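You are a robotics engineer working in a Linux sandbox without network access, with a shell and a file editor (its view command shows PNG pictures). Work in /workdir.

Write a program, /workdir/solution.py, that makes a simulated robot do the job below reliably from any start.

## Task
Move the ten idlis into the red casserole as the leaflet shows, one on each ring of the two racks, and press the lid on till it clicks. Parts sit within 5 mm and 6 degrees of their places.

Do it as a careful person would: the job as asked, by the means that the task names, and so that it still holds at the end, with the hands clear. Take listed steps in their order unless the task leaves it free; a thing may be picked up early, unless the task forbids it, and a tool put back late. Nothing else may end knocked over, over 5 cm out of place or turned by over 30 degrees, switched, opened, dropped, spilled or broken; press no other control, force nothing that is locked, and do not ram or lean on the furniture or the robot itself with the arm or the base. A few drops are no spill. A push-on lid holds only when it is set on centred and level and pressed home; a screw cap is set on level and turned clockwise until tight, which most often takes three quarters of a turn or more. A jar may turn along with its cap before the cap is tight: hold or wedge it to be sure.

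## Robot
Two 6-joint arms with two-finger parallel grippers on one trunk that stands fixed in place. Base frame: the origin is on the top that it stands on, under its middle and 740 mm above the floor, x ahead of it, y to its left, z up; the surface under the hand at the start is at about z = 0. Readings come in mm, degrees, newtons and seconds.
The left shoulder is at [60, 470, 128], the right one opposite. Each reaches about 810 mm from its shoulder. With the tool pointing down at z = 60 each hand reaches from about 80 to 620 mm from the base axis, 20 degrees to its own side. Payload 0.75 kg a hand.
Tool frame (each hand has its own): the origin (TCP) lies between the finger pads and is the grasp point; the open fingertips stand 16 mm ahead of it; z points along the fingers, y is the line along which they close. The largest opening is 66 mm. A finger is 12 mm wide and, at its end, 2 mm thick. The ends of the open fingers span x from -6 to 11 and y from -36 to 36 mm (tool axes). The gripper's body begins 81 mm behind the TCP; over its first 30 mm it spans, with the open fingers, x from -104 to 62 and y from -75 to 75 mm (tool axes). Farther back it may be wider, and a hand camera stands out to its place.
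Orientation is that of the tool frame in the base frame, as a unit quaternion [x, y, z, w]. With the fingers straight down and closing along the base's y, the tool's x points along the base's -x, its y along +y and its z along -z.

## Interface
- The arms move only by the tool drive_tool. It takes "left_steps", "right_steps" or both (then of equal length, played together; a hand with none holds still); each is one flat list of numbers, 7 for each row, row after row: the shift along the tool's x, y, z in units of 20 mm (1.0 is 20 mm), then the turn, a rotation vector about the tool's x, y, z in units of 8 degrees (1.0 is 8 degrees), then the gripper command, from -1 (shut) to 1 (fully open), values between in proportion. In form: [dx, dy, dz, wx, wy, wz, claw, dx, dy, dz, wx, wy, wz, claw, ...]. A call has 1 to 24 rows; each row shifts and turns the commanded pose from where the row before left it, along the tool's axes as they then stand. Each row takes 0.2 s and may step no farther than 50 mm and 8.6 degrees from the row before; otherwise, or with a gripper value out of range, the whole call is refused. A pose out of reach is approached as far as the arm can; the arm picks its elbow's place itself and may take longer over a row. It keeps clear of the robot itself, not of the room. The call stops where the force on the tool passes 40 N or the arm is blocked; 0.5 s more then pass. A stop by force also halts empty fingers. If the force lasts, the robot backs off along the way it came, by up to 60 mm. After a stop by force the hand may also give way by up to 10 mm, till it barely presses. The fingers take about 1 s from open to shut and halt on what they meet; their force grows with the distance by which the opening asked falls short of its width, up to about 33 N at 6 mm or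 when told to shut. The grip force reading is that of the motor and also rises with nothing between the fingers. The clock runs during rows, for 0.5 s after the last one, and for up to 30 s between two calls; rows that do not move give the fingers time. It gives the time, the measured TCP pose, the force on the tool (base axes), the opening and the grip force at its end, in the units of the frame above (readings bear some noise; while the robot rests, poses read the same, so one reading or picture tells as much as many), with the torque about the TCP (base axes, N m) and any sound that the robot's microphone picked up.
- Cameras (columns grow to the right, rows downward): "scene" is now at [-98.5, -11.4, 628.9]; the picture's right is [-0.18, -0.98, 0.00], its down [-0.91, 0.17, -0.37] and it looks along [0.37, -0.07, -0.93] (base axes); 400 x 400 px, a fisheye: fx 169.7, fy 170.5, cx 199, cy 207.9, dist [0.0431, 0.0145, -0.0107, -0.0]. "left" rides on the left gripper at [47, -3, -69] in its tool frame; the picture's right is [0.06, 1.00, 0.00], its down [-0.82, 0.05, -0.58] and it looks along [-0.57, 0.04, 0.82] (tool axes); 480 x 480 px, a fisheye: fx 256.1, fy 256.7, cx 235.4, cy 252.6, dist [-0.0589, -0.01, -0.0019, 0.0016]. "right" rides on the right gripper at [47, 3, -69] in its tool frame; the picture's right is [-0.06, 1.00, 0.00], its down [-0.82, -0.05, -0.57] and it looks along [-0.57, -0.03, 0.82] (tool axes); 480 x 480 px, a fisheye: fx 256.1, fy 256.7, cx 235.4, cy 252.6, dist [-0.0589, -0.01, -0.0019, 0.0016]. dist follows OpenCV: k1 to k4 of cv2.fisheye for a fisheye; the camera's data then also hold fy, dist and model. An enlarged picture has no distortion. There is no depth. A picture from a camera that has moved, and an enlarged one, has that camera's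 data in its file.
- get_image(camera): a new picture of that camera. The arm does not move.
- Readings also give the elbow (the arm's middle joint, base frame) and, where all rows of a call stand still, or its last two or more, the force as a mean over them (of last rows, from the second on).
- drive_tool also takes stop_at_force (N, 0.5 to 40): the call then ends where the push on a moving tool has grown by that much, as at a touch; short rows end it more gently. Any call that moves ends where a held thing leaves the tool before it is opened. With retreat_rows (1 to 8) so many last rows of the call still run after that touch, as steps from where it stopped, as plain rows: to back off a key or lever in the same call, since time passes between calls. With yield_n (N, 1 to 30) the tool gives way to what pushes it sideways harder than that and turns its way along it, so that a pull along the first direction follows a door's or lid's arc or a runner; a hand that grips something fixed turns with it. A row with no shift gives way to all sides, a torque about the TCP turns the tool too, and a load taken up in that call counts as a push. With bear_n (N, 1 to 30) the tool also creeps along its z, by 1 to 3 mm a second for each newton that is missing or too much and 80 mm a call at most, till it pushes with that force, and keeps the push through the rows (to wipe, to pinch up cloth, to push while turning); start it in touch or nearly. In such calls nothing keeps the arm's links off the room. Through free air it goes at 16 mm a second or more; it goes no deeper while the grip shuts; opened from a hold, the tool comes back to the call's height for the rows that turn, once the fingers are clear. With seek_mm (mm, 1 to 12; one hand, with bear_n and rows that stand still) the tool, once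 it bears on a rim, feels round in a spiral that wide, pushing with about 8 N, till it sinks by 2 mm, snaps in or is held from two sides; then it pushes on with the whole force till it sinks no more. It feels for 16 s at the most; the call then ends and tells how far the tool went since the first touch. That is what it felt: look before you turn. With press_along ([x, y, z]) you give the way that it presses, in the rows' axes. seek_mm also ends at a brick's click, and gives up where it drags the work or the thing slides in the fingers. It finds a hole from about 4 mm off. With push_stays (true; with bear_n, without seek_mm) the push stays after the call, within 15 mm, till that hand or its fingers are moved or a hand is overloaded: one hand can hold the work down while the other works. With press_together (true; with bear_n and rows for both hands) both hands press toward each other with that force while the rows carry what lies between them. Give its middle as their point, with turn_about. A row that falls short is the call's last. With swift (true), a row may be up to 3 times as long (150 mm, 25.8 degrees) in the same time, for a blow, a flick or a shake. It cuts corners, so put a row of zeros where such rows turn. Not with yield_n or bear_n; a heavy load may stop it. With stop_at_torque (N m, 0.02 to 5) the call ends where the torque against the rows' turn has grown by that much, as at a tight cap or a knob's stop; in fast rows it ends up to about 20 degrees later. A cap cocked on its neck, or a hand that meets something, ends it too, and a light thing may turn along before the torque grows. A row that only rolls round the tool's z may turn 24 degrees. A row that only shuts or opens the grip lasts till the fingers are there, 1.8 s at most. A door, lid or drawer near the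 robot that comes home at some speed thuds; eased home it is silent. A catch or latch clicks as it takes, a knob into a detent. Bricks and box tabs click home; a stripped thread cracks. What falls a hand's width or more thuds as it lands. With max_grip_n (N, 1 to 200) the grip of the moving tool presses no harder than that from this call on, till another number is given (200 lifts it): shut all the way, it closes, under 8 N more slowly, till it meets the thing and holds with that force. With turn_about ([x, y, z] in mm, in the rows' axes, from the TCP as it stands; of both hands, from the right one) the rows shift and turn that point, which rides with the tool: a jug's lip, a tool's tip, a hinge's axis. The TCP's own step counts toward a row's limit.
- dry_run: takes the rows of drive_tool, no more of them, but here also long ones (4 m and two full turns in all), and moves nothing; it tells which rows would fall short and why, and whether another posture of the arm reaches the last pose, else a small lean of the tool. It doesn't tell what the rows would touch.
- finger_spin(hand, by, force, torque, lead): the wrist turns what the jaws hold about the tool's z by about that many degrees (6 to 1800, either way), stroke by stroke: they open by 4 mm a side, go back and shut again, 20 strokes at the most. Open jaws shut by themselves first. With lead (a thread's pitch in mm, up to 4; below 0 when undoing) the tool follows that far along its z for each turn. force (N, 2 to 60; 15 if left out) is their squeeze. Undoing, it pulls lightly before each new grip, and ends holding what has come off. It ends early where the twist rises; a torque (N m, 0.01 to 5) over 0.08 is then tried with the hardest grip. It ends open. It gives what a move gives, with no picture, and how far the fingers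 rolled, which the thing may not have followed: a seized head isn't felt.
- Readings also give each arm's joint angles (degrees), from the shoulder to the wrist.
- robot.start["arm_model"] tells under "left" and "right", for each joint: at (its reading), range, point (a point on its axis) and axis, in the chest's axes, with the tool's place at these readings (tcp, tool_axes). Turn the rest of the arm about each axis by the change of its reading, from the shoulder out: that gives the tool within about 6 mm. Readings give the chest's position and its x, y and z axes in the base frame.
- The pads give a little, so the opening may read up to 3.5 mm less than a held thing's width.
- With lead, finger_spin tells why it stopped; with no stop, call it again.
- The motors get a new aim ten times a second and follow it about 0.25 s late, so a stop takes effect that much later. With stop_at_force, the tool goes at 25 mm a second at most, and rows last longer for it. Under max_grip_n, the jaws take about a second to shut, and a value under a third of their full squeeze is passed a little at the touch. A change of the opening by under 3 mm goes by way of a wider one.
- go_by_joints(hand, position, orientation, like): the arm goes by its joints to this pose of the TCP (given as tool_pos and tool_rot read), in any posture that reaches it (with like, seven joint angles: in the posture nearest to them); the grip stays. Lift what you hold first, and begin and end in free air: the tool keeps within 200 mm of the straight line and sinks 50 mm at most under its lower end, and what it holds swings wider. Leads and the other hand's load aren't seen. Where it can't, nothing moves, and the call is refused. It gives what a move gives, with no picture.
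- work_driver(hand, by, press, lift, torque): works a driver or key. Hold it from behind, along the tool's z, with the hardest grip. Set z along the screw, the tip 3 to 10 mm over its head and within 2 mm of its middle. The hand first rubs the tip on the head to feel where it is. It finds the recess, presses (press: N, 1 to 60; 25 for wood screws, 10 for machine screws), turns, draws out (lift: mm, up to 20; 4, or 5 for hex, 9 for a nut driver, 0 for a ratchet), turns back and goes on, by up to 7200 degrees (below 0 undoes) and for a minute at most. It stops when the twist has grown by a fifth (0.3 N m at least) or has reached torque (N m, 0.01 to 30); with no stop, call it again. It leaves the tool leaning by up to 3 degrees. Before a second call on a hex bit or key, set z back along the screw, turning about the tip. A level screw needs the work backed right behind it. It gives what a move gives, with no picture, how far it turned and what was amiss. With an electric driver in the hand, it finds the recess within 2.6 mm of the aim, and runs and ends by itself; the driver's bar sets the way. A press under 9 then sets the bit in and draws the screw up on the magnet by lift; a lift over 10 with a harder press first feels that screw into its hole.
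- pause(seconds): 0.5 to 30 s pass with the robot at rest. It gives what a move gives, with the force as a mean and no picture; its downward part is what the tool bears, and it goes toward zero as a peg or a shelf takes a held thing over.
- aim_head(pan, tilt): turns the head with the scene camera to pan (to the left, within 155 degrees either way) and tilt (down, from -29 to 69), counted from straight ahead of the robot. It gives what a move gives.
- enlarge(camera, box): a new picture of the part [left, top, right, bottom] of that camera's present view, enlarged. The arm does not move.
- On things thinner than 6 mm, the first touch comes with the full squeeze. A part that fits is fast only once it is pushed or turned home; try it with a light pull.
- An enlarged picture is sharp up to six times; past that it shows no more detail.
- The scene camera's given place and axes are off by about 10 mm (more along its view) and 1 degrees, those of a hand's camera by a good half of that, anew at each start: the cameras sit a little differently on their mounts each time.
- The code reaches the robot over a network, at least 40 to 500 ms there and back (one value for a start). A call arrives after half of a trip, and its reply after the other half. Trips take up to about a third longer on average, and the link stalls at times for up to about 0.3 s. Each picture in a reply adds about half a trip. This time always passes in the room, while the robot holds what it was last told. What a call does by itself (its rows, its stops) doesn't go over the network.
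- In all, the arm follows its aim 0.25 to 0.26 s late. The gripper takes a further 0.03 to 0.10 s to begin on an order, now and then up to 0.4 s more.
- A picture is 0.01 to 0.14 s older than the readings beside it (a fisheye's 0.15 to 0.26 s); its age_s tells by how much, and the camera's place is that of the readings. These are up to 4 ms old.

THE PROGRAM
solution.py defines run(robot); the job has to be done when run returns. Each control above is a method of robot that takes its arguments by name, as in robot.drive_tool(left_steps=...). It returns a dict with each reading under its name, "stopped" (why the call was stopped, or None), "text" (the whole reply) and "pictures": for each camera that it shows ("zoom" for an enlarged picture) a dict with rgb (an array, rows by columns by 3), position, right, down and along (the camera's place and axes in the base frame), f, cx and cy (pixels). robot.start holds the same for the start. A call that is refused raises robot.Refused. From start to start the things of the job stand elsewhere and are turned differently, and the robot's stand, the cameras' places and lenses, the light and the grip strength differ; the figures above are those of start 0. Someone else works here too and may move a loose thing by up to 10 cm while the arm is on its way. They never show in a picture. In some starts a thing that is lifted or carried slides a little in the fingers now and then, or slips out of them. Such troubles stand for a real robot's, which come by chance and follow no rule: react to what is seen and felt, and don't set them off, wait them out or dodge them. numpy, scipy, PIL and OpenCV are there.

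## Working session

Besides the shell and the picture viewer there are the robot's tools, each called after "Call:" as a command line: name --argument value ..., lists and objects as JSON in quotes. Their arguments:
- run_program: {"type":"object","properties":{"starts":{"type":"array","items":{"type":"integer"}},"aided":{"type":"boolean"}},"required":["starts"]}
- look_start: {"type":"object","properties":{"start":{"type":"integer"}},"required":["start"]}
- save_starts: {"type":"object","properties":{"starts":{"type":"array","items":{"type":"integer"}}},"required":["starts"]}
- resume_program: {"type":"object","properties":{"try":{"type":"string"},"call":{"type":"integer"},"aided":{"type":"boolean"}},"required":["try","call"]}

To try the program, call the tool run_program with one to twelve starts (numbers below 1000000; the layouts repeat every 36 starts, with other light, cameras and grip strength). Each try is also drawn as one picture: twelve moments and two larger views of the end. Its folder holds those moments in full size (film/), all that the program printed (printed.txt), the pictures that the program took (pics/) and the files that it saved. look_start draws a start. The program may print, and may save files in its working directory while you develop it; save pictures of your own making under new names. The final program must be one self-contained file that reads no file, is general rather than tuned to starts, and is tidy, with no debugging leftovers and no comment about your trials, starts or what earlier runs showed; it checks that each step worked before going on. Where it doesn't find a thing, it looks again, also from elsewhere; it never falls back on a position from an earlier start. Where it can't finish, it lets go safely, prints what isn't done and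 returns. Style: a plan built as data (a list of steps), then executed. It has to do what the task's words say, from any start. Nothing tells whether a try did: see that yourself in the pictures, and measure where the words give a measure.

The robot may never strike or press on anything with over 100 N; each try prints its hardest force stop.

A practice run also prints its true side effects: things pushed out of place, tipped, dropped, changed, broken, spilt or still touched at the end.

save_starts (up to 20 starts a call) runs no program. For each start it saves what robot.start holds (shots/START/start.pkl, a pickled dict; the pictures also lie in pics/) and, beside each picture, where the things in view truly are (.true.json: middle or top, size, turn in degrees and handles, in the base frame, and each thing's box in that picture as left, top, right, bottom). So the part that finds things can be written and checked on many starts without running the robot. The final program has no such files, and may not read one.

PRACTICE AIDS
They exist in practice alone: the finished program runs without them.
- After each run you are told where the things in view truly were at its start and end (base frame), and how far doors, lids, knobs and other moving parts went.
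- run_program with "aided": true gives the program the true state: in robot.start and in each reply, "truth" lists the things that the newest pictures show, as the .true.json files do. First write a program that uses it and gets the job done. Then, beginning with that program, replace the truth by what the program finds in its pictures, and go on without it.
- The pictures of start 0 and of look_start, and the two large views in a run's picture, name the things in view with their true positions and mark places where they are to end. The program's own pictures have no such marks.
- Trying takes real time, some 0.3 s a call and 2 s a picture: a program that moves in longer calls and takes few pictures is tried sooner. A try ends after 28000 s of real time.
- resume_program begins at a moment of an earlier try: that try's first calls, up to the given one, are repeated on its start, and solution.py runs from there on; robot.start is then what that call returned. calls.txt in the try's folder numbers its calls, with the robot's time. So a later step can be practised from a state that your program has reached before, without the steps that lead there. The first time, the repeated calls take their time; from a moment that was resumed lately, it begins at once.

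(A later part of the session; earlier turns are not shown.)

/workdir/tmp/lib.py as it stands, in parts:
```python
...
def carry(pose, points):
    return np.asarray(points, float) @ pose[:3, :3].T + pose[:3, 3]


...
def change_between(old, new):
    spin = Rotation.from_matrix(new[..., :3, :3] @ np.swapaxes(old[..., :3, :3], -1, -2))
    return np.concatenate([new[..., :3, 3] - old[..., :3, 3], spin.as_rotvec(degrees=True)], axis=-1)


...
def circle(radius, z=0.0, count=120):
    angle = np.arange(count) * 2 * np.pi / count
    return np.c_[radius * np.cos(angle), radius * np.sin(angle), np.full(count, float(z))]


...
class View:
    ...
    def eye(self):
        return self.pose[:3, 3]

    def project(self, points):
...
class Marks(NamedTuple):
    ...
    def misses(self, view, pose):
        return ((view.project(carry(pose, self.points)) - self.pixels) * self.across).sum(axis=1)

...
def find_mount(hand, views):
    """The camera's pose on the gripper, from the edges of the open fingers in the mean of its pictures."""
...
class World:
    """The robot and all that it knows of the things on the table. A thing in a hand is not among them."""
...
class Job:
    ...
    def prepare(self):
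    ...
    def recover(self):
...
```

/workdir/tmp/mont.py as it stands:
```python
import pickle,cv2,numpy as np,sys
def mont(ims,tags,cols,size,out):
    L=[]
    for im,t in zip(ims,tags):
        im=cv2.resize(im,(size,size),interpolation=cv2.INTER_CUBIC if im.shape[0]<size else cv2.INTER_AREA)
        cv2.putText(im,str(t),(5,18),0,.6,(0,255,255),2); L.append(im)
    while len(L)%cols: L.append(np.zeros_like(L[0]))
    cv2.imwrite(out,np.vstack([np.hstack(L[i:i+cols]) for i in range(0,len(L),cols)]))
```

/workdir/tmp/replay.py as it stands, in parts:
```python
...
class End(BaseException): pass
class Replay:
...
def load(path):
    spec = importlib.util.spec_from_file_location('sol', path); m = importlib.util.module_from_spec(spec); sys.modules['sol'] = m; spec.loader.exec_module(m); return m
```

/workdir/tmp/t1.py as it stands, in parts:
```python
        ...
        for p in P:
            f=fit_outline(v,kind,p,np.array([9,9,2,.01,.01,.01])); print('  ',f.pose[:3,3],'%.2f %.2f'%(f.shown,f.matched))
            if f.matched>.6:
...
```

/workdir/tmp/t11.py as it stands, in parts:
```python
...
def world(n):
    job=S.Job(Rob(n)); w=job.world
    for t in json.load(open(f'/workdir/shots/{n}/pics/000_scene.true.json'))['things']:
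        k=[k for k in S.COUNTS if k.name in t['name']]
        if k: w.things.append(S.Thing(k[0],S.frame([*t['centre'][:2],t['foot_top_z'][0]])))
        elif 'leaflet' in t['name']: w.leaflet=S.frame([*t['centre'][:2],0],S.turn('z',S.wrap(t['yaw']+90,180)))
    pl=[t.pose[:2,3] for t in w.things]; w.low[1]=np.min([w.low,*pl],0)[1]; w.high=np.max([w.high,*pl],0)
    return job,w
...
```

```bash
cd /workdir; python tmp/ev.py 029 2>&1 | tail -50; grep -n "" runs/029_start95/log.txt | sed -n 50,150p | cut -c1-220
```

```text
029_start83 [0.5 0.8 0.8 1.3 1.6] 2.2 [1.  1.1 1.6 2.  2.1] 2.2 lid [ 0.  0. 65.] snap troubles 1
029_start86 [0.  0.5 1.  1.  1.2] 1.0 [1.  1.2 1.4 1.4 1.5] 1.4 lid [ 0.  0. 64.] snap troubles 0
029_start87 [1.  1.3 1.3 1.7 2.2] 2.2 [0.6 0.6 1.1 1.6 3.5] 2.8 lid [ 0.  0. 65.] snap troubles 1
029_start88 [0.5 1.2 1.4 1.4 3. ] 1.0 [0.  1.  1.2 1.4 2.1] 1.4 lid [ 0.  0. 64.] snap troubles 3
029_start89 [1.7 1.8 1.9 2.  2.2] 1.4 [0.6 0.7 0.9 1.  1.5] 1.4 lid [ 0.  0. 64.] snap troubles 0
029_start90 [0.1 0.7 1.1 1.8 2.5] 1.0 [0.  0.5 1.  1.4 1.9] 2.8 lid [ 0.  0. 64.] snap troubles 4
029_start91 [1.  1.  1.4 1.5 1.7] 0.0 [0.7 1.3 1.4 1.5 1.7] 2.2 lid [ 0.  0. 64.] snap troubles 1
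029_start92 [0.8 1.1 1.4 1.8 2.3] 2.0 [1.1 1.4 1.6 1.6 2. ] 1.4 lid [ 0. -1. 65.] snap troubles 3
029_start93 [1.  1.  1.8 1.9 2. ] 0.0 [1.2 1.4 1.4 1.5 1.9] 2.2 lid [ 0.  0. 64.] snap troubles 1
029_start94 [0.5 1.4 1.4 2.  2.8] 1.4 [0.7 1.  1.8 2.  3.2] 1.0 lid [ 0.  0. 64.] snap troubles 1
029_start95 [1.1] 2.8 [] -1.0 lid [-106. -550.  -18.] NO SNAP troubles 16
029_start96 [0.  0.  0.5 1.  1.2] 1.0 [0.5 0.5 1.4 1.4 2.8] 1.0 lid [ 0.  0. 64.] snap troubles 2
50: 86 STEP lay idli 1 of 5 on the small rack t=133
51: 89    saw idli 1.00 0.89 [ 79.1 131.7   1.2] off [-9.   1.1  0.3]
52: 90    settle right 47.07 [ 2.4 -0.9  0.1]
53: 91    settle right 47.07 [-1.2 -0.2 -3. ]
54: 92    follow idli 1.00 0.86 [ 0.1 -0.4  1.1  0.5  0.2  0. ]
55: 93    settle right 28.07 [-1.3 -0.3 -1.1]
56: 94    final right 21.07 [-0.3 -0.6 -1.5]
57: 95 grasp idli right 50.30 14.73
58: 97    follow idli 0.64 0.93 [-0.8 -1.6  1.7 -0.4  1.  -0. ]
59: 97 hold 50.30 [ 2.9 -0.6  5.8] off [-8.   1.3  1.6] 
60: 99    glance 0.81 0.14
61:100    follow idli 0.64 0.93 [ 1.  -0.7  1.1 -0.2 -0.2 -0. ]
62:100 hold 50.30 [ 3.3 -0.6  5.2] off [-5.   5.7  1.3] 
63:100    ring 106 [1, 2, 3] [-0.2  0.2  0.4  0.   0.1  0.1] off [-5.4  6.8  0.1]
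64:101    settle right 61.72 [-1.9  1.4 -1.3]
65:102    settle right 61.72 [-1.1  0.9 -1.4]
66:103    settle right 40.72 [ 0.2 -0.2  0.6]
67:104    final right 34.72 [ 0.5 -0.  -1. ]
68:105    opened [0.9 1.  0.1]
69:107    ring 75 [1, 3] [-1.3 -2.5 -0.3  0.1  0.   0.4] off [-4.7  6.3 -0.3]
70:107    found [0.6]
71:107 tier small rack [1, 3] 1 [0.6]
72:107 LAID 0.58 off [-5.5  6.2  0. ] off [-4.7  6.3 -0.3]
73:107 STEP lay idli 2 of 5 on the small rack t=165
74:110    glance 1.00 0.20
75:112    saw idli 1.00 1.00 [265.9 176.1   3.8] off [-0.6  7.1 -0.3]
76:113    settle left 56.45 [0.9 1.1 0.1]
77:114    follow idli 1.00 0.90 [ 1.9 -1.6 -0.5  0.  -0.6 -0. ]
78:115    settle left 37.45 [-0.5 -0.   0.8]
79:116 ODD drive_tool stopped in row 3 (left hand): the force on the tool changed by as much as was asked; the commanded pose now lies on the row's line, as far along as the tool got []
80:116 TROUBLE the left arm was held up (stopped in row 3 (left hand): the force on the tool changed by as much as was asked; the commanded pose now lies on the row's line, as far along as the tool got)
81:123 survey {'small rack': 1, 'idli': 10, 'casserole': 1, 'lid': 1, 'large rack': 1, 'steamer plate': 2} 9 0
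82:125    saw casserole 0.85 1.00 [373.5 -32.    0. ] off [-5.5  5.9  0. ]
83:125    ring 120 [0, 1, 3, 4] [-0.   0.4 -0.3 -0.1 -0.1 -0.1] off [-4.9  6.6 -0.6]
84:125    found [0.7]
85:125 tier small rack [0, 1, 3, 4] 1 [0.6]
86:125 STEP lay idli 2 of 5 on the small rack t=194
87:128    glance 1.00 0.19
88:130    saw idli 1.00 0.99 [478.4 163.1  -1.7] off [-5.4  9.7 -0.4]
89:130    saw idli 1.00 0.88 [372.9 210.4   4. ] off [-3.5  5.4 -0.3]
90:131    settle left 56.50 [0.4 0.9 1.1]
91:132    follow idli 1.00 0.88 [ 1.4 -1.5 -0.3  0.4 -0.2  0. ]
92:133    settle left 37.50 [ 0.9 -1.2  1.5]
93:134    settle left 37.50 [ 0.2 -0.9  0.2]
94:135    final left 30.50 [ 1.6 -2.1  6.7]
95:135 TROUBLE the left hand does not get down to its place
96:141 survey {'small rack': 1, 'idli': 10, 'casserole': 1, 'lid': 1, 'large rack': 1, 'steamer plate': 2} 9 0
97:143    saw casserole 0.83 1.00 [373.5 -31.9   0.2] off [-5.5  6.1  0.1]
98:143    ring 120 [0, 1, 3, 4] [ 0.  -0.1  0.1  0.  -0.  -0. ] off [-4.8  6.7 -0.5]
99:143    found [0.9]
100:143 tier small rack [0, 1, 3, 4] 1 [0.6]
101:143 STEP lay idli 2 of 5 on the small rack t=222
102:146    glance 1.00 0.21
103:148    saw idli 1.00 0.92 [478.6 159.7   1.8] off [-2.9  5.4  0.4]
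104:149    settle left 47.21 [ 0.3  0.9 -1.8]
105:150    follow idli 1.00 0.90 [ 0.3 -1.4  1.6  0.4 -0.5 -0. ]
106:151    settle left 28.21 [-0.8 -0.4  1. ]
107:152    final left 21.21 [-0.5 -1.1  8.3]
108:152 TROUBLE the left hand does not get down to its place
109:158 survey {'small rack': 1, 'idli': 10, 'casserole': 1, 'lid': 1, 'large rack': 1, 'steamer plate': 2} 9 0
110:160    saw casserole 0.85 1.00 [373.7 -31.8   0.2] off [-5.2  6.2  0.1]
111:160    ring 120 [0, 1, 3, 4] [ 0.   0.  -0.1 -0.1 -0.1 -0. ] off [-4.6  6.8 -0.6]
112:160    found [0.9]
113:160 tier small rack [0, 1, 3, 4] 1 [0.6]
114:160 STEP lay idli 2 of 5 on the small rack t=249
115:163    saw idli 1.00 0.92 [191.2 338.8  -5.5] off [-4.8  4.8 -5.5]
116:163    saw idli 0.65 0.85 [286.1 386.2  -3.2] off [-11.8   5.1  -0.8]
117:164    settle left 43.38 [2.1 0.  0.8]
118:165    follow idli 1.00 0.89 [ 1.4 -1.5  0.1  0.6  0.   0. ]
119:166    settle left 24.38 [ 0.6 -1.5  1.1]
120:167    settle left 24.38 [-0.4 -0.7 -0.6]
121:168 ODD drive_tool stopped in row 3 (left hand): the force on the tool changed by as much as was asked; the commanded pose now lies on the row's line, as far along as the tool got []
122:168 TROUBLE the left arm was held up (stopped in row 3 (left hand): the force on the tool changed by as much as was asked; the commanded pose now lies on the row's line, as far along as the tool got)
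123:175 survey {'small rack': 1, 'idli': 10, 'casserole': 1, 'lid': 1, 'large rack': 1, 'steamer plate': 2} 9 0
124:177    saw casserole 0.83 1.00 [373.4 -31.9   0.1] off [-5.7  6.1  0. ]
125:177    ring 120 [0, 1, 3, 4] [ 0.   0.  -0.2  0.1  0.1  0. ] off [-4.9  6.7 -0.8]
126:177    found [0.9]
127:177 tier small rack [0, 1, 3, 4] 1 [0.6]
128:177 STEP lay idli 2 of 5 on the small rack t=276
129:180    saw idli 1.00 0.97 [289.4 383.6  -4.7] off [-7.1  3.7 -1.2]
130:180    saw idli 1.00 0.88 [383.  355.1  -3.9] off [-5.9  5.5 -6.1]
131:180    saw idli 0.68 0.94 [334.  478.2  -0.5] off [-9.3  1.8 -0.1]
132:181    settle left 45.58 [0.4 0.8 0.6]
133:182    follow idli 1.00 0.97 [ 2.9 -1.4 -3.4  0.5  0.3 -0. ]
134:183    settle left 26.58 [ 0.5  0.2 -0.3]
135:184 ODD drive_tool stopped in row 3 (left hand): the force on the tool changed by as much as was asked; the commanded pose now lies on the row's line, as far along as the tool got []
136:184 TROUBLE the left arm was held up (stopped in row 3 (left hand): the force on the tool changed by as much as was asked; the commanded pose now lies on the row's line, as far along as the tool got)
137:191 survey {'small rack': 1, 'idli': 10, 'casserole': 1, 'lid': 1, 'large rack': 1, 'steamer plate': 2} 9 0
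138:193    saw casserole 0.85 1.00 [373.5 -31.8   0.4] off [-5.4  6.3  0.1]
139:193    ring 120 [0, 1, 3, 4] [-0.1 -0.1  0.3  0.  -0.   0. ] off [-4.9  6.7 -0.4]
140:193    found [0.9]
141:193 tier small rack [0, 1, 3, 4] 1 [0.6]
142:193 STEP lay idli 2 of 5 on the small rack t=301
143:196    saw idli 1.00 0.81 [383.3 355.1   0.9] off [-3.9  5.1 -1.1]
144:197    settle left 47.61 [-0.2 -1.   1.4]
145:198    follow idli 1.00 0.76 [ 1.3 -1.  -0.7  0.3 -0.8 -0. ]
146:199    settle left 28.61 [0.4 0.8 1.6]
147:200    final left 21.61 [0.7 0.1 2.7]
148:201 grasp idli left 50.00 15.42
149:203    follow idli 0.69 0.36 [ 2.  -1.3  2.8  1.1 -0.7  0. ]
150:203 hold 50.00 [5.7 4.5 9.9] off [-1.3 11.9 -0.1] 
```

View /workdir/runs/029_start95/film.png

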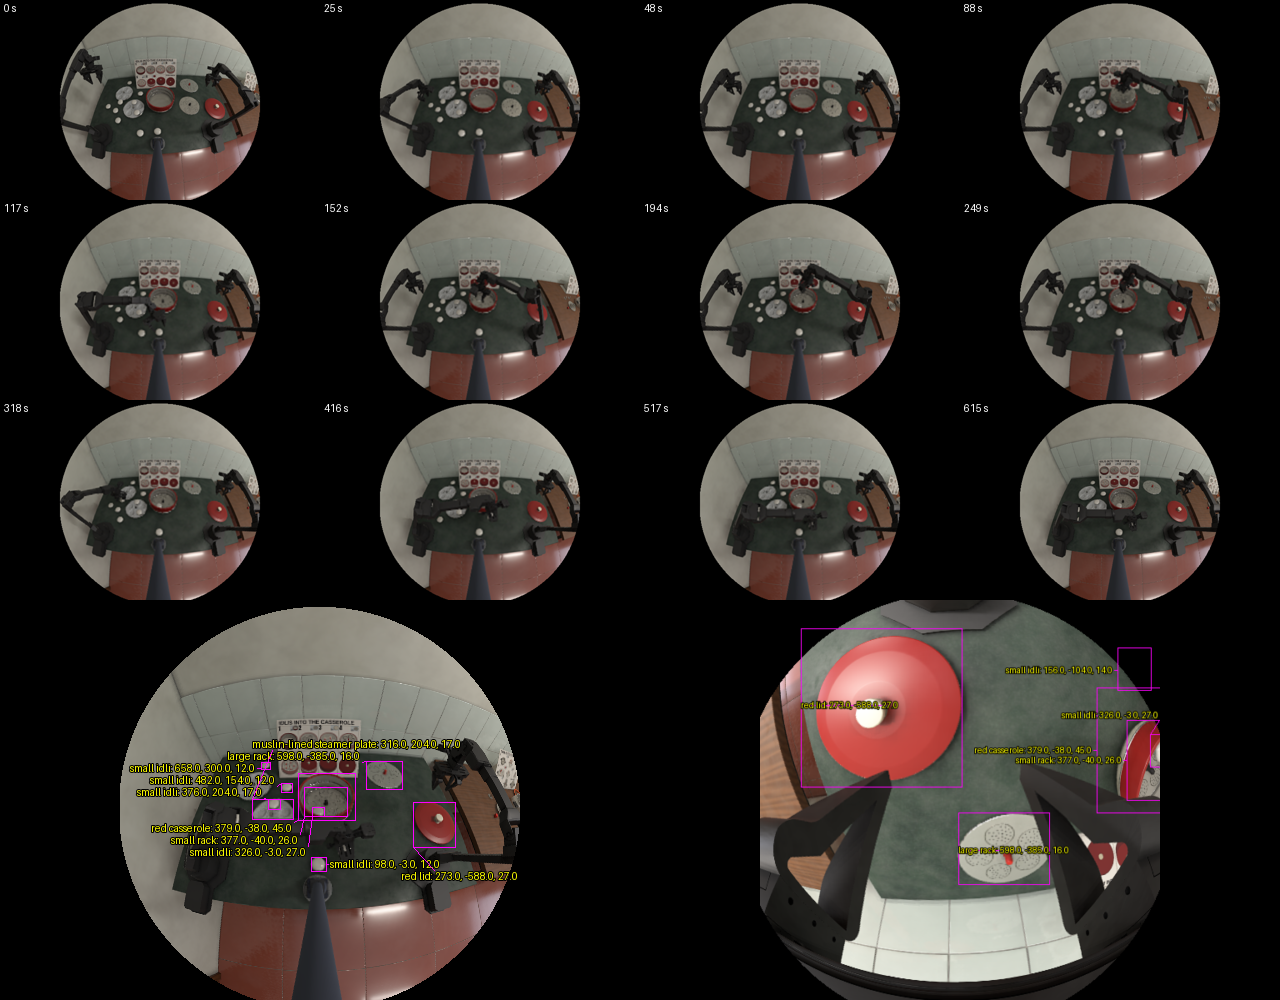

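```bash
cd /workdir; sed -n 1,49p runs/029_start95/log.txt | cut -c1-200; sed -n 150,200p runs/029_start95/log.txt | cut -c1-160;  grep -h calib runs/029_*/log.txt | grep -v STEP
```

```text
  0 start
  0 STEP find the things and calibrate the arms 
  8 survey {'casserole': 1, 'lid': 1, 'small rack': 1, 'large rack': 1, 'steamer plate': 2, 'idli': 10} 10 0
 12    glance 1.00 0.47
 26    glance 1.00 0.53
 36 survey {'casserole': 1, 'lid': 1, 'small rack': 1, 'large rack': 1, 'steamer plate': 2, 'idli': 10} 10 0
 36 calib left 14 14 0.75 1.68 [-0.6 -1.1  0.   4.   2.8  1.  -2.6  0.9 -0.2]
 36 calib right 14 10 0.22 0.32 [ 0.8 -0.3  0.5  1.1 -1.7 -2.3 -0.1 -0.6 -0.1]
 36 survey {'casserole': 1, 'lid': 1, 'small rack': 1, 'large rack': 1, 'steamer plate': 2, 'idli': 10} 10 0
 36 STEP set the small rack on the casserole's floor t=48
 38    saw casserole 0.86 1.00 [373.6 -31.9   0.8] off [-5.3  6.2  0.2]
 40    glance 1.00 0.32
 42    rack 144 [0, 1, 2, 3, 4] [ 327.9 -308.1   -0.6] 0.10 off [ 11.9 -11.1  -1.1]
 43    settle right 51.94 [0.2 1.1 0.1]
 44    follow small rack 0.88 0.14 [1] [ 2.   6.1 -0.1  0.  -0.3  0.5]
 46    glance 1.00 0.24
 47    askew small rack [(np.float64(0.85), np.float64(1.0))]
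 47    rack 19 [2] [ 296.3 -294.    -1.3] 0.80 off [ 12.4 -44.2  -1.8]
 49    glance 1.00 0.20
 51    rack 148 [0, 1, 2, 3, 4] [ 282.6 -245.3   -0.5] 0.10 off [-1.4  4.7 -1. ]
 52    settle right 52.09 [-0.4  0.4  0.5]
 53    follow small rack 0.92 1.00 [0, 1, 2, 3, 4] [-0.2  0.   0.2  0.1  0.   0. ]
 54    settle right 33.09 [-0.9 -0.4  1. ]
 55    final right 26.09 [ 0.4  1.  -0.2]
 56 grasp small rack right 15.10 9.82
 58    follow small rack 0.54 1.00 [2, 3, 4] [-0.6  1.1 -0.   0.2 -0.  -0. ]
 58 hold 15.10 [ 3.1 -0.1  6.6] off [-1.4  4.6 -0. ] (np.float64(0.1), [0])
 60    glance 0.62 0.54
 61    follow small rack 0.54 1.00 [2, 3, 4] [-0. -0. -0. -0.  0. -0.]
 61 hold 15.10 [ 3.1 -0.1  6.6] off [-5.2  6.1  0.6] (np.float64(0.3), [0])
 62    settle right 122.71 [ 0.7 -0.9 -1.4]
 63    settle right 84.71 [-0.9  1.6 -0.7]
 64    settle right 84.71 [-1.8  0.5 -2.2]
 65    settle right 84.71 [-1.   0.7 -0.5]
 66    settle right 64.71 [-0.2 -1.3 -0. ]
 67    settle right 64.71 [-0.4 -0.5 -1.4]
 68    settle right 44.71 [0.1 0.4 0.7]
 69    final right 36.71 [-0.1  0.4 -0.8]
 70    opened [-0.1 -0.1 -0.4]
 72    rack 150 [0, 1, 2, 3, 4] [373.8 -31.6  10. ] 0.10 off [-5.2  6.4 -0.5]
 72 SEATED small rack [ 0.1  0.1 -0.2  0.1  0.  -0.1] True
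 72 STEP lay idli 1 of 5 on the small rack t=107
 75    glance 0.83 0.33
 77 TROUBLE the idli is not where it was
 84 survey {'small rack': 1, 'casserole': 1, 'lid': 1, 'large rack': 1, 'steamer plate': 2, 'idli': 10} 10 0
 86    saw casserole 0.85 1.00 [373.5 -32.    0.3] off [-5.5  6.   0.1]
 86    ring 150 [0, 1, 2, 3, 4] [ 0.2  0.4  0.3  0.  -0.1  0. ] off [-5.2  6.6 -0.4]
 86    found []
 86 tier small rack [0, 1, 2, 3, 4] 0 []
203 hold 50.00 [5.7 4.5 9.9] off [-1.3 11.9 -0.1] 
205    glance 0.71 0.13
207    settle left 35.59 [2.4 1.3 0.2]
208    final left 25.59 [ 2.5 -0.9  7.3]
208 TROUBLE the left hand does not get down to its place
215 survey {'small rack': 1, 'idli': 9, 'casserole': 1, 'lid': 1, 'large rack': 1, 'steamer plate': 2} 8 0
218    glance 0.68 0.12
220    settle left 35.59 [ 1.2  0.2 -1.5]
221    final left 25.59 [ 1.2 -0.9  7.2]
221 TROUBLE the left hand does not get down to its place
228 survey {'small rack': 1, 'idli': 9, 'casserole': 1, 'lid': 1, 'large rack': 1, 'steamer plate': 2} 8 0
231    glance 0.69 0.11
233    settle left 35.59 [ 2.5  1.  -2.1]
234 ODD drive_tool stopped in row 4 (left hand): the force on the tool changed by as much as was asked; the commanded pose now lies on the row's line, as far al
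234 TROUBLE the left arm was held up (stopped in row 4 (left hand): the force on the tool changed by as much as was asked; the commanded pose now lies on the ro
242 survey {'small rack': 1, 'idli': 9, 'casserole': 1, 'lid': 1, 'large rack': 1, 'steamer plate': 2} 8 0
245    glance 0.68 0.15
247    settle left 35.59 [ 1.8  0.5 -1. ]
248    final left 25.59 [ 2.1 -0.9  6.9]
248 TROUBLE the left hand does not get down to its place
255 survey {'small rack': 1, 'idli': 9, 'casserole': 1, 'lid': 1, 'large rack': 1, 'steamer plate': 2} 8 0
258    glance 0.71 0.18
260    settle left 35.59 [ 1.4 -0.1 -1. ]
261    final left 25.59 [ 1.7 -1.1  7.2]
261 TROUBLE the left hand does not get down to its place
268 survey {'small rack': 1, 'idli': 9, 'casserole': 1, 'lid': 1, 'large rack': 1, 'steamer plate': 2} 8 0
271    glance 0.69 0.17
273    settle left 35.59 [ 3.  -0.1  0.8]
274    settle left 35.59 [ 2.1  0.7 -2.3]
275    final left 25.59 [1.9 0.6 6.9]
275 TROUBLE the left hand does not get down to its place
282 survey {'small rack': 1, 'idli': 9, 'casserole': 1, 'lid': 1, 'large rack': 1, 'steamer plate': 2} 8 0
285    glance 0.68 0.11
287    settle left 35.59 [ 2.2 -0.2  0.8]
288    final left 25.59 [2.  0.3 7.1]
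288 TROUBLE the left hand does not get down to its place
295 survey {'small rack': 1, 'idli': 9, 'casserole': 1, 'lid': 1, 'large rack': 1, 'steamer plate': 2} 8 0
298    glance 0.69 0.26
300    settle left 35.59 [ 1.8  0.9 -0.3]
301    final left 25.59 [ 1.9 -0.9  7.1]
301 TROUBLE the left hand does not get down to its place
308 survey {'small rack': 1, 'idli': 9, 'casserole': 1, 'lid': 1, 'large rack': 1, 'steamer plate': 2} 8 0
311    glance 0.69 0.16
313    settle left 35.59 [3.6 0.9 0.5]
314    settle left 35.59 [-0.5 -1.3  0.7]
315    final left 25.59 [ 0.1 -1.5  6.8]
315 TROUBLE the left hand does not get down to its place
322 survey {'small rack': 1, 'idli': 9, 'casserole': 1, 'lid': 1, 'large rack': 1, 'steamer plate': 2} 8 0
325    glance 0.67 0.12
327    settle left 35.59 [ 1.8 -0.1  0.1]
328    final left 25.59 [1.8 0.2 7. ]
 53 calib left 14 9 0.37 0.47 [-0.4  0.   0.3  2.3 -0.4 -2.  -0.7  0.  -0.1]
 53 calib right 14 8 0.23 0.41 [ 2.  -0.2  0.3 -4.5 -2.4  0.2 -0.2 -0.6 -0. ]
 36 calib left 14 11 0.27 0.45 [-1.2 -0.   0.1  2.6 -1.3 -1.4  0.3  0.   0. ]
 36 calib right 14 11 0.21 0.32 [-0.5  0.3 -0.4  0.3  1.3 -5.1 -0.4 -0.4 -0.2]
 35 calib left 14 16 0.38 1.03 [-0.3 -0.2  0.5  2.5  1.  -1.  -0.1  0.3 -0.1]
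 35 calib right 14 8 0.32 0.55 [ 3.4  0.3 -0.1 -6.9 -1.3  0.4 -0.3 -0.6 -0. ]
 36 calib left 14 13 0.33 0.53 [ 0.2  0.2 -0.4 -0.8  1.5 -0.2  0.1 -0.7  0. ]
 36 calib right 14 9 0.25 0.45 [ 1.4 -0.   0.1 -3.8  0.6 -1.8 -0.4  0.4 -0.1]
 36 calib left 14 12 0.35 1.28 [-1.3  0.2 -0.6 -0.  -3.5 -0.4 -1.  -0.7 -0.2]
 36 calib right 14 11 0.32 0.56 [-0.1  0.1  0.3 -3.6  1.5 -1.2  0.6 -0.5 -0.2]
 64 calib left 14 17 0.34 0.83 [ 1.3 -0.1 -0.  -3.4  1.8  1.9  0.6 -0.3  0.1]
 64 calib right 14 8 0.23 0.54 [ 0.1  0.2 -0.3  0.2  0.7 -0.9 -0.1 -0.1 -0. ]
 61 calib left 14 17 0.35 0.64 [-0.8 -0.3  0.5  2.3  0.1  1.5  0.3 -0.1  0.1]
 61 calib right 14 7 0.23 0.31 [-0.  -0.3  0.7  0.  -0.2  1.3 -0.4 -0.3 -0. ]
 37 calib left 14 14 0.37 0.78 [ 1.  -0.2 -0.  -1.8  1.2  2.8 -0.3 -0.1 -0. ]
 37 calib right 14 9 0.23 0.48 [ 1.1  0.3 -0.2 -1.4 -1.6  2.1 -0.1 -0.8  0. ]
 36 calib left 14 16 0.39 1.02 [ 1.  -0.2  0.3 -2.5 -1.3 -0.7  0.5 -0.5  0.1]
 36 calib right 14 11 0.26 0.53 [-0.8  0.2 -0.3  3.4 -1.3 -1.4 -0.7 -0.5 -0.1]
 37 calib left 14 12 0.44 0.91 [ 1.6 -0.2 -0.3 -5.1 -1.1  2.2 -0.   0.5  0. ]
 37 calib right 14 10 0.12 0.47 [ 0.2 -0.   0.1 -1.1 -1.3  0.5 -0.1 -0.2  0. ]
 36 calib left 14 14 0.75 1.68 [-0.6 -1.1  0.   4.   2.8  1.  -2.6  0.9 -0.2]
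 36 calib right 14 10 0.22 0.32 [ 0.8 -0.3  0.5  1.1 -1.7 -2.3 -0.1 -0.6 -0.1]
 36 calib left 14 17 0.34 0.49 [-0.4  0.2 -0.3 -0.3 -1.8 -0.6 -0.2  0.2 -0.2]
 36 calib right 14 10 0.24 0.40 [ 0.4 -0.   0.1 -2.  -0.8 -0.4 -0.3 -0.4 -0.1]
```

```bash
cd /workdir; cat src/calib.py; cat tmp/pics.py tmp/replay.py
```

```text
# ---------------------------------------------------------------- calibration

FINGER_EDGES = [((-1, 33, 16), (-10.3, 33, -34), 14), ((0.5, 33, 16), (7.5, 33, 16), 6),
                ((8.75, 35, 16), (15.6, 45.2, -14), 14)]


def find_mount(hand, views):
    """The camera's pose on the gripper, from the edges of the open fingers in the mean of its pictures."""
    points = np.vstack([np.linspace(start, end, count + 1)[1:] for start, end, count in FINGER_EDGES])
    ahead = points + np.vstack([np.tile(0.1 * unit(np.subtract(end, start)), (count, 1))
                                for start, end, count in FINGER_EDGES])
    points, ahead = (np.vstack([half, half * [1, -1, 1]]) for half in (points, ahead))
    view = copy.copy(views[0])
    view.pose, view.clear = hand.given_mount, np.ones_like(view.clear)
    darkness = -np.sqrt(np.mean([other.rgb.mean(axis=2) for other in views], axis=0).clip(0))
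    pixels = view.project(points)
    across = unit(view.project(ahead) - pixels)[:, ::-1] * [1, -1]
    middles = view.project(np.c_[np.full(len(points), 4), 34 * np.sign(points[:, 1]), np.zeros(len(points))])
    across *= np.sign(((pixels - middles) * across).sum(axis=1))[:, None]

    shifts = np.mgrid[-18:19:1.2, -12:13:1.2, -24:25:1.5].reshape(3, -1).T
    tried, blurred = view.project(points + shifts[:, None]), cv2.GaussianBlur(darkness, (0, 0), 1.0)
    fall = view.read(blurred, tried - 2 * across) - view.read(blurred, tried + 2 * across)
    pose = frame(shifts[np.clip(fall, -1, 1.5).mean(axis=1).argmax()])
    for reach in (4.0, 2.5):
        pixels = view.project(carry(pose, points))
        offset, _ = find_edges(view, darkness, pixels, across, reach)
        marks = Marks(points, pixels + offset[:, None] * across, across)
        pose = solve_pose(view, pose, marks, np.eye(4), np.array([20, 20, 20, 0.3, 0.3, 0.3]), 0.5)
    if np.median(abs(marks.misses(view, pose))) > 1.0:
        raise Trouble(f"the {hand.side} camera does not show the fingertips clearly")
    return frame(FINGERTIPS[:3, 3] - carry(pose, FINGERTIPS[:3, 3])) @ hand.given_mount


def adjust(cameras, sightings, footing):
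    """Finds the errors of the arms and cameras, and the things' places, under which all pictures agree.

    A sighting is (view, thing, marks); footing gives the height at which a thing rests and its doubt."""
    things = list(dict.fromkeys(thing for _, thing, _ in sightings))
    sizes = [len(camera.errors) for camera in cameras] + [6] * len(things)
    part = {owner: np.arange(end - size, end) for owner, size, end in zip(cameras + things, sizes, np.cumsum(sizes))}
    for softness in (16, 8, 4, 2, 1, 1):
        off, spread, probes = np.zeros(sum(sizes)), np.ones(sum(sizes)), {}
        for camera in cameras:
            off[part[camera]], spread[part[camera]] = camera.errors, camera.error_spread
        for thing in things:
            height, doubt = footing(thing)
            off[part[thing]] = change_between(level(thing.pose, height), thing.pose)
            spread[part[thing]] = [50, 50, doubt, 0.1, 0.1, 5 if thing.kind in RACKS else 0.1]
        normal, pull = np.diag(1 / spread**2), off / spread**2
        for view, thing, marks in sightings:
            camera = view.camera
            if view not in probes:
                view.pose = camera.true_camera(view.reported, camera.errors)
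                tried = camera.errors + 0.01 * np.eye(len(camera.errors))
                probes[view] = view.pose @ np.linalg.inv([camera.true_camera(view.reported, e) for e in tried])
            misses, slopes = marks.misses(view, thing.pose), marks.slopes(view, thing.pose)
            slopes = np.c_[slopes @ change_between(thing.pose, probes[view] @ thing.pose).T / 0.01, slopes]
            weighted = slopes.T * trust(misses, 0.6 * softness) * softness**2 * 12 / len(misses)
            both = np.r_[part[camera], part[thing]]
            normal[np.ix_(both, both)] += weighted @ slopes
            pull[both] += weighted @ misses
        step = -np.linalg.solve(normal, pull)
        for camera in cameras:
            camera.errors = camera.errors + step[part[camera]]
        for thing in things:
            thing.pose = nudged(thing.pose, step[part[thing]])
import sys,pickle; sys.path.insert(0,'/workdir/tmp')
from mont import *
run=sys.argv[1]; s,c=pickle.load(open(f'/workdir/runs/{run}/calls.pkl','rb'))
P=[(i,k,p) for i,(n,_,r) in enumerate(c,1) for k,p in (r.get('pictures') or {}).items()]
sel=sys.argv[2]
if ':' in sel:
    a,b=[int(x) if x else None for x in sel.split(':')]; P=P[a:b]
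elif '-' in sel:
    a,b=[int(x) for x in sel.split('-')]; P=[p for p in P if a<=p[0]<=b]
else: P=[p for p in P if p[0] in [int(x) for x in sel.split(',')]]
cols=int(sys.argv[3]) if len(sys.argv)>3 else 4; size=int(sys.argv[4]) if len(sys.argv)>4 else 360
mont([np.ascontiguousarray(np.uint8(p['rgb'])[...,::-1]) for _,_,p in P],[f'{i} {k}' for i,k,_ in P],min(cols,len(P)),size,'/workdir/tmp/a.png')
import sys, pickle, importlib.util, os
class Refused(Exception): pass
class End(BaseException): pass
class Replay:
    Refused = Refused
    def __init__(self, run):
        self.start, self.todo = pickle.load(open(f'/workdir/runs/{run}/calls.pkl', 'rb')); self.i = 0
    def __getattr__(self, name):
        def call(**k):
            if self.i >= len(self.todo): raise End()
            n, _, r = self.todo[self.i]; self.i += 1
            if n != name: raise End(f'diverged at {self.i}: {name} for {n}')
            return r
        return call
def load(path):
    spec = importlib.util.spec_from_file_location('sol', path); m = importlib.util.module_from_spec(spec); sys.modules['sol'] = m; spec.loader.exec_module(m); return m
```

```bash
cd /workdir/tmp; cat > t20.py <<'E'
from replay import *
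import cv2
os.makedirs('rp',exist_ok=True); os.chdir('rp')
S=load('/workdir/tmp/lib.py'); np=S.np
S.LOG=lambda *a:None; S.OFF=lambda *a:''
for run in sys.argv[1:]:
    rob=Replay(run); job=S.Job(rob); got={}
    def cal(self,overview,views): got.update(overview=overview,views=views,job=job); raise End()
    S.World.calibrate=cal
    for _ in range(3):
        try: job.prepare()
        except End as e: print(run,e); break
        except S.Trouble as e:
            try: job.recover()
            except End as e: print(run,e); break
    if got:
        job.robot=job.world.head.robot=None
        for h in job.world.hands: h.robot=None
        pickle.dump(got,open(f'/workdir/tmp/cal_{run}.pkl','wb'))
E
time python t20.py 029_start95 029_start94 029_start96 029_start86 029_start87 029_start88 029_start89 029_start92 029_start93 029_start83 029_start90 029_start91; ls -la cal_*
```

```text
029_start95 
029_start94 
029_start96 
029_start86 
029_start87 
029_start88 
029_start89 
029_start92 
029_start93 
029_start83 
029_start90 
029_start91 
-rw-r--r-- 1 agent agent 57423889 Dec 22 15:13 cal_029_start83.pkl
-rw-r--r-- 1 agent agent 57423889 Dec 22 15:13 cal_029_start86.pkl
-rw-r--r-- 1 agent agent 57423889 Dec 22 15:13 cal_029_start87.pkl
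-rw-r--r-- 1 agent agent 57423889 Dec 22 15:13 cal_029_start88.pkl
-rw-r--r-- 1 agent agent 57423889 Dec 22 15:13 cal_029_start89.pkl
-rw-r--r-- 1 agent agent 57423889 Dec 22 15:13 cal_029_start90.pkl
-rw-r--r-- 1 agent agent 57423889 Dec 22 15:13 cal_029_start91.pkl
-rw-r--r-- 1 agent agent 57423889 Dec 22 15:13 cal_029_start92.pkl
-rw-r--r-- 1 agent agent 57423889 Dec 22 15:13 cal_029_start93.pkl
-rw-r--r-- 1 agent agent 57423889 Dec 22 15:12 cal_029_start94.pkl
-rw-r--r-- 1 agent agent 57423889 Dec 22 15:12 cal_029_start95.pkl
-rw-r--r-- 1 agent agent 57423889 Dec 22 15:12 cal_029_start96.pkl
real	0m20.041s
user	0m20.839s
sys	0m1.092s
```

```bash
cd /workdir/tmp; cat > t21.py <<'E'
from replay import *
import cv2
from mont import mont
os.makedirs('rp',exist_ok=True); os.chdir('rp')
S=load('/workdir/tmp/lib.py'); np=S.np
S.LOG=lambda *a:None; S.OFF=lambda *a:''
ims=[];names=[]
for run in sys.argv[1:]:
    g=pickle.load(open(f'/workdir/tmp/cal_{run}.pkl','rb'))
    for hand in g['job'].world.hands:
        own=[v for v in g['views'] if v.camera is hand]
        rec=[]
        sp=S.solve_pose
        def spy(view,pose,marks,*a):
            r=sp(view,pose,marks,*a); rec.append((view,r,marks,pose)); return r
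        S.solve_pose=spy
        m=S.find_mount(hand,own); S.solve_pose=sp
        view,pose,marks,_=rec[-1]
        ms=abs(marks.misses(view,pose))
        print(run,hand.side,len(own),rec[0][3][:3,3],(m-hand.given_mount)[:3,3],S.change_between(np.eye(4),pose)[3:],'%.2f %.2f'%(np.median(ms),np.percentile(ms,85)))
        im=np.uint8(np.mean([o.rgb for o in own],axis=0).clip(0,255)**0.6*9)[...,::-1]
        im=cv2.resize(im,None,fx=3,fy=3,interpolation=cv2.INTER_CUBIC)
        for p in view.project(S.carry(pose,marks.points)): cv2.circle(im,tuple(np.int32((p+.5)*3)),2,(0,0,255),-1)
        ims.append(np.ascontiguousarray(im[450:1150,200:1240])); names.append(run+hand.side)
cv2.imwrite('/workdir/tmp/a.png',np.vstack(ims[:2]))
E
python t21.py 029_start95 029_start94 029_start96 029_start86 029_start87 029_start88 029_start89 029_start92 029_start93 029_start83 029_start90 029_start91
```

```text
029_start95 left 5 [ 14.4   6.  -21. ] [-14.4  -6.1  21. ] [-0.5  0.8 -0.4] 0.42 1.01
029_start95 right 5 [ 0.  -1.2  7.5] [ 0.5  1.1 -8.5] [ 0.5 -0.1 -0.3] 0.26 0.58
029_start94 left 5 [-4.8  0.   4.5] [ 5.9 -0.3 -5.8] [-0.1 -1.  -0.5] 0.24 0.71
029_start94 right 5 [-1.2  1.2  4.5] [ 0.8 -1.3 -3.6] [ 0.2 -0.3 -0.2] 0.26 0.56
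029_start96 left 5 [-4.8 -2.4 -7.5] [5.3 3.1 7.1] [ 0.3 -1.  -0. ] 0.23 0.51
029_start96 right 5 [ 0.  -3.6 -3. ] [0.2 3.8 2.2] [ 0.8 -0.2  0.8] 0.21 0.50
029_start86 left 5 [-3.6  0.  -1.5] [ 4.2 -0.3  0.3] [-0.2 -0.8 -0.5] 0.20 0.52
029_start86 right 5 [ 3.6 -2.4  6. ] [-3.2  2.9 -5.7] [0.7 0.  0.2] 0.24 0.50
029_start87 left 5 [-7.2  1.2 12. ] [  7.7  -1.5 -12.3] [-0.3 -0.6  0.1] 0.25 0.76
029_start87 right 5 [ 8.4 -2.4 -4.5] [-9.2  2.9  4.3] [0.7 0.6 0.2] 0.14 0.30
029_start88 left 5 [-2.4  2.4 -1.5] [ 3.1 -1.6  0.8] [-0.4 -0.3 -0.7] 0.21 0.48
029_start88 right 5 [-2.4 -1.2  4.5] [ 2.8  1.  -4.4] [ 0.5 -0.7 -0. ] 0.25 0.51
029_start89 left 5 [-12.   6.  18.] [ 11.8  -6.  -18.3] [-0.  -0.5 -1. ] 0.32 0.78
029_start89 right 5 [-2.4 -1.2  6. ] [ 2.3  1.9 -6.6] [ 0.3 -0.2 -0.3] 0.26 0.48
029_start92 left 5 [-8.4 -1.2  4.5] [ 9.   1.1 -4.6] [ 0.1 -0.9 -0. ] 0.27 0.75
029_start92 right 5 [-3.6 -2.4 -3. ] [3.3 2.9 3.5] [ 0.8 -0.2  0. ] 0.23 0.50
029_start93 left 5 [-1.2  3.6 -7.5] [ 1.4 -4.   6.8] [-1.1 -0.2 -0.4] 0.21 0.43
029_start93 right 5 [ 8.4  1.2 -1.5] [-8.7 -1.2  2.5] [0.5 0.4 0.2] 0.11 0.25
029_start83 left 5 [ 8.4  2.4 -7.5] [-9.2 -2.5  8.8] [-0.3  0.4 -0.3] 0.13 0.29
029_start83 right 5 [ 3.6  0.  -6. ] [-4.  -0.1  6.6] [0.2 0.3 0.2] 0.23 0.28
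029_start90 left 5 [-3.6  3.6 -6. ] [ 3.7 -4.2  6.3] [-1.2 -0.6 -0.3] 0.16 0.48
029_start90 right 5 [-7.2 -2.4 10.5] [ 7.3  3.2 -9.5] [ 0.4 -0.7 -0.1] 0.35 0.92
029_start91 left 5 [ 8.4 -2.4  3. ] [-7.8  3.  -3.5] [0.2 0.1 0.2] 0.17 0.31
029_start91 right 5 [ 4.8 -1.2 -3. ] [-4.6  1.4  3.2] [0.5 0.1 0.8] 0.21 0.27
```

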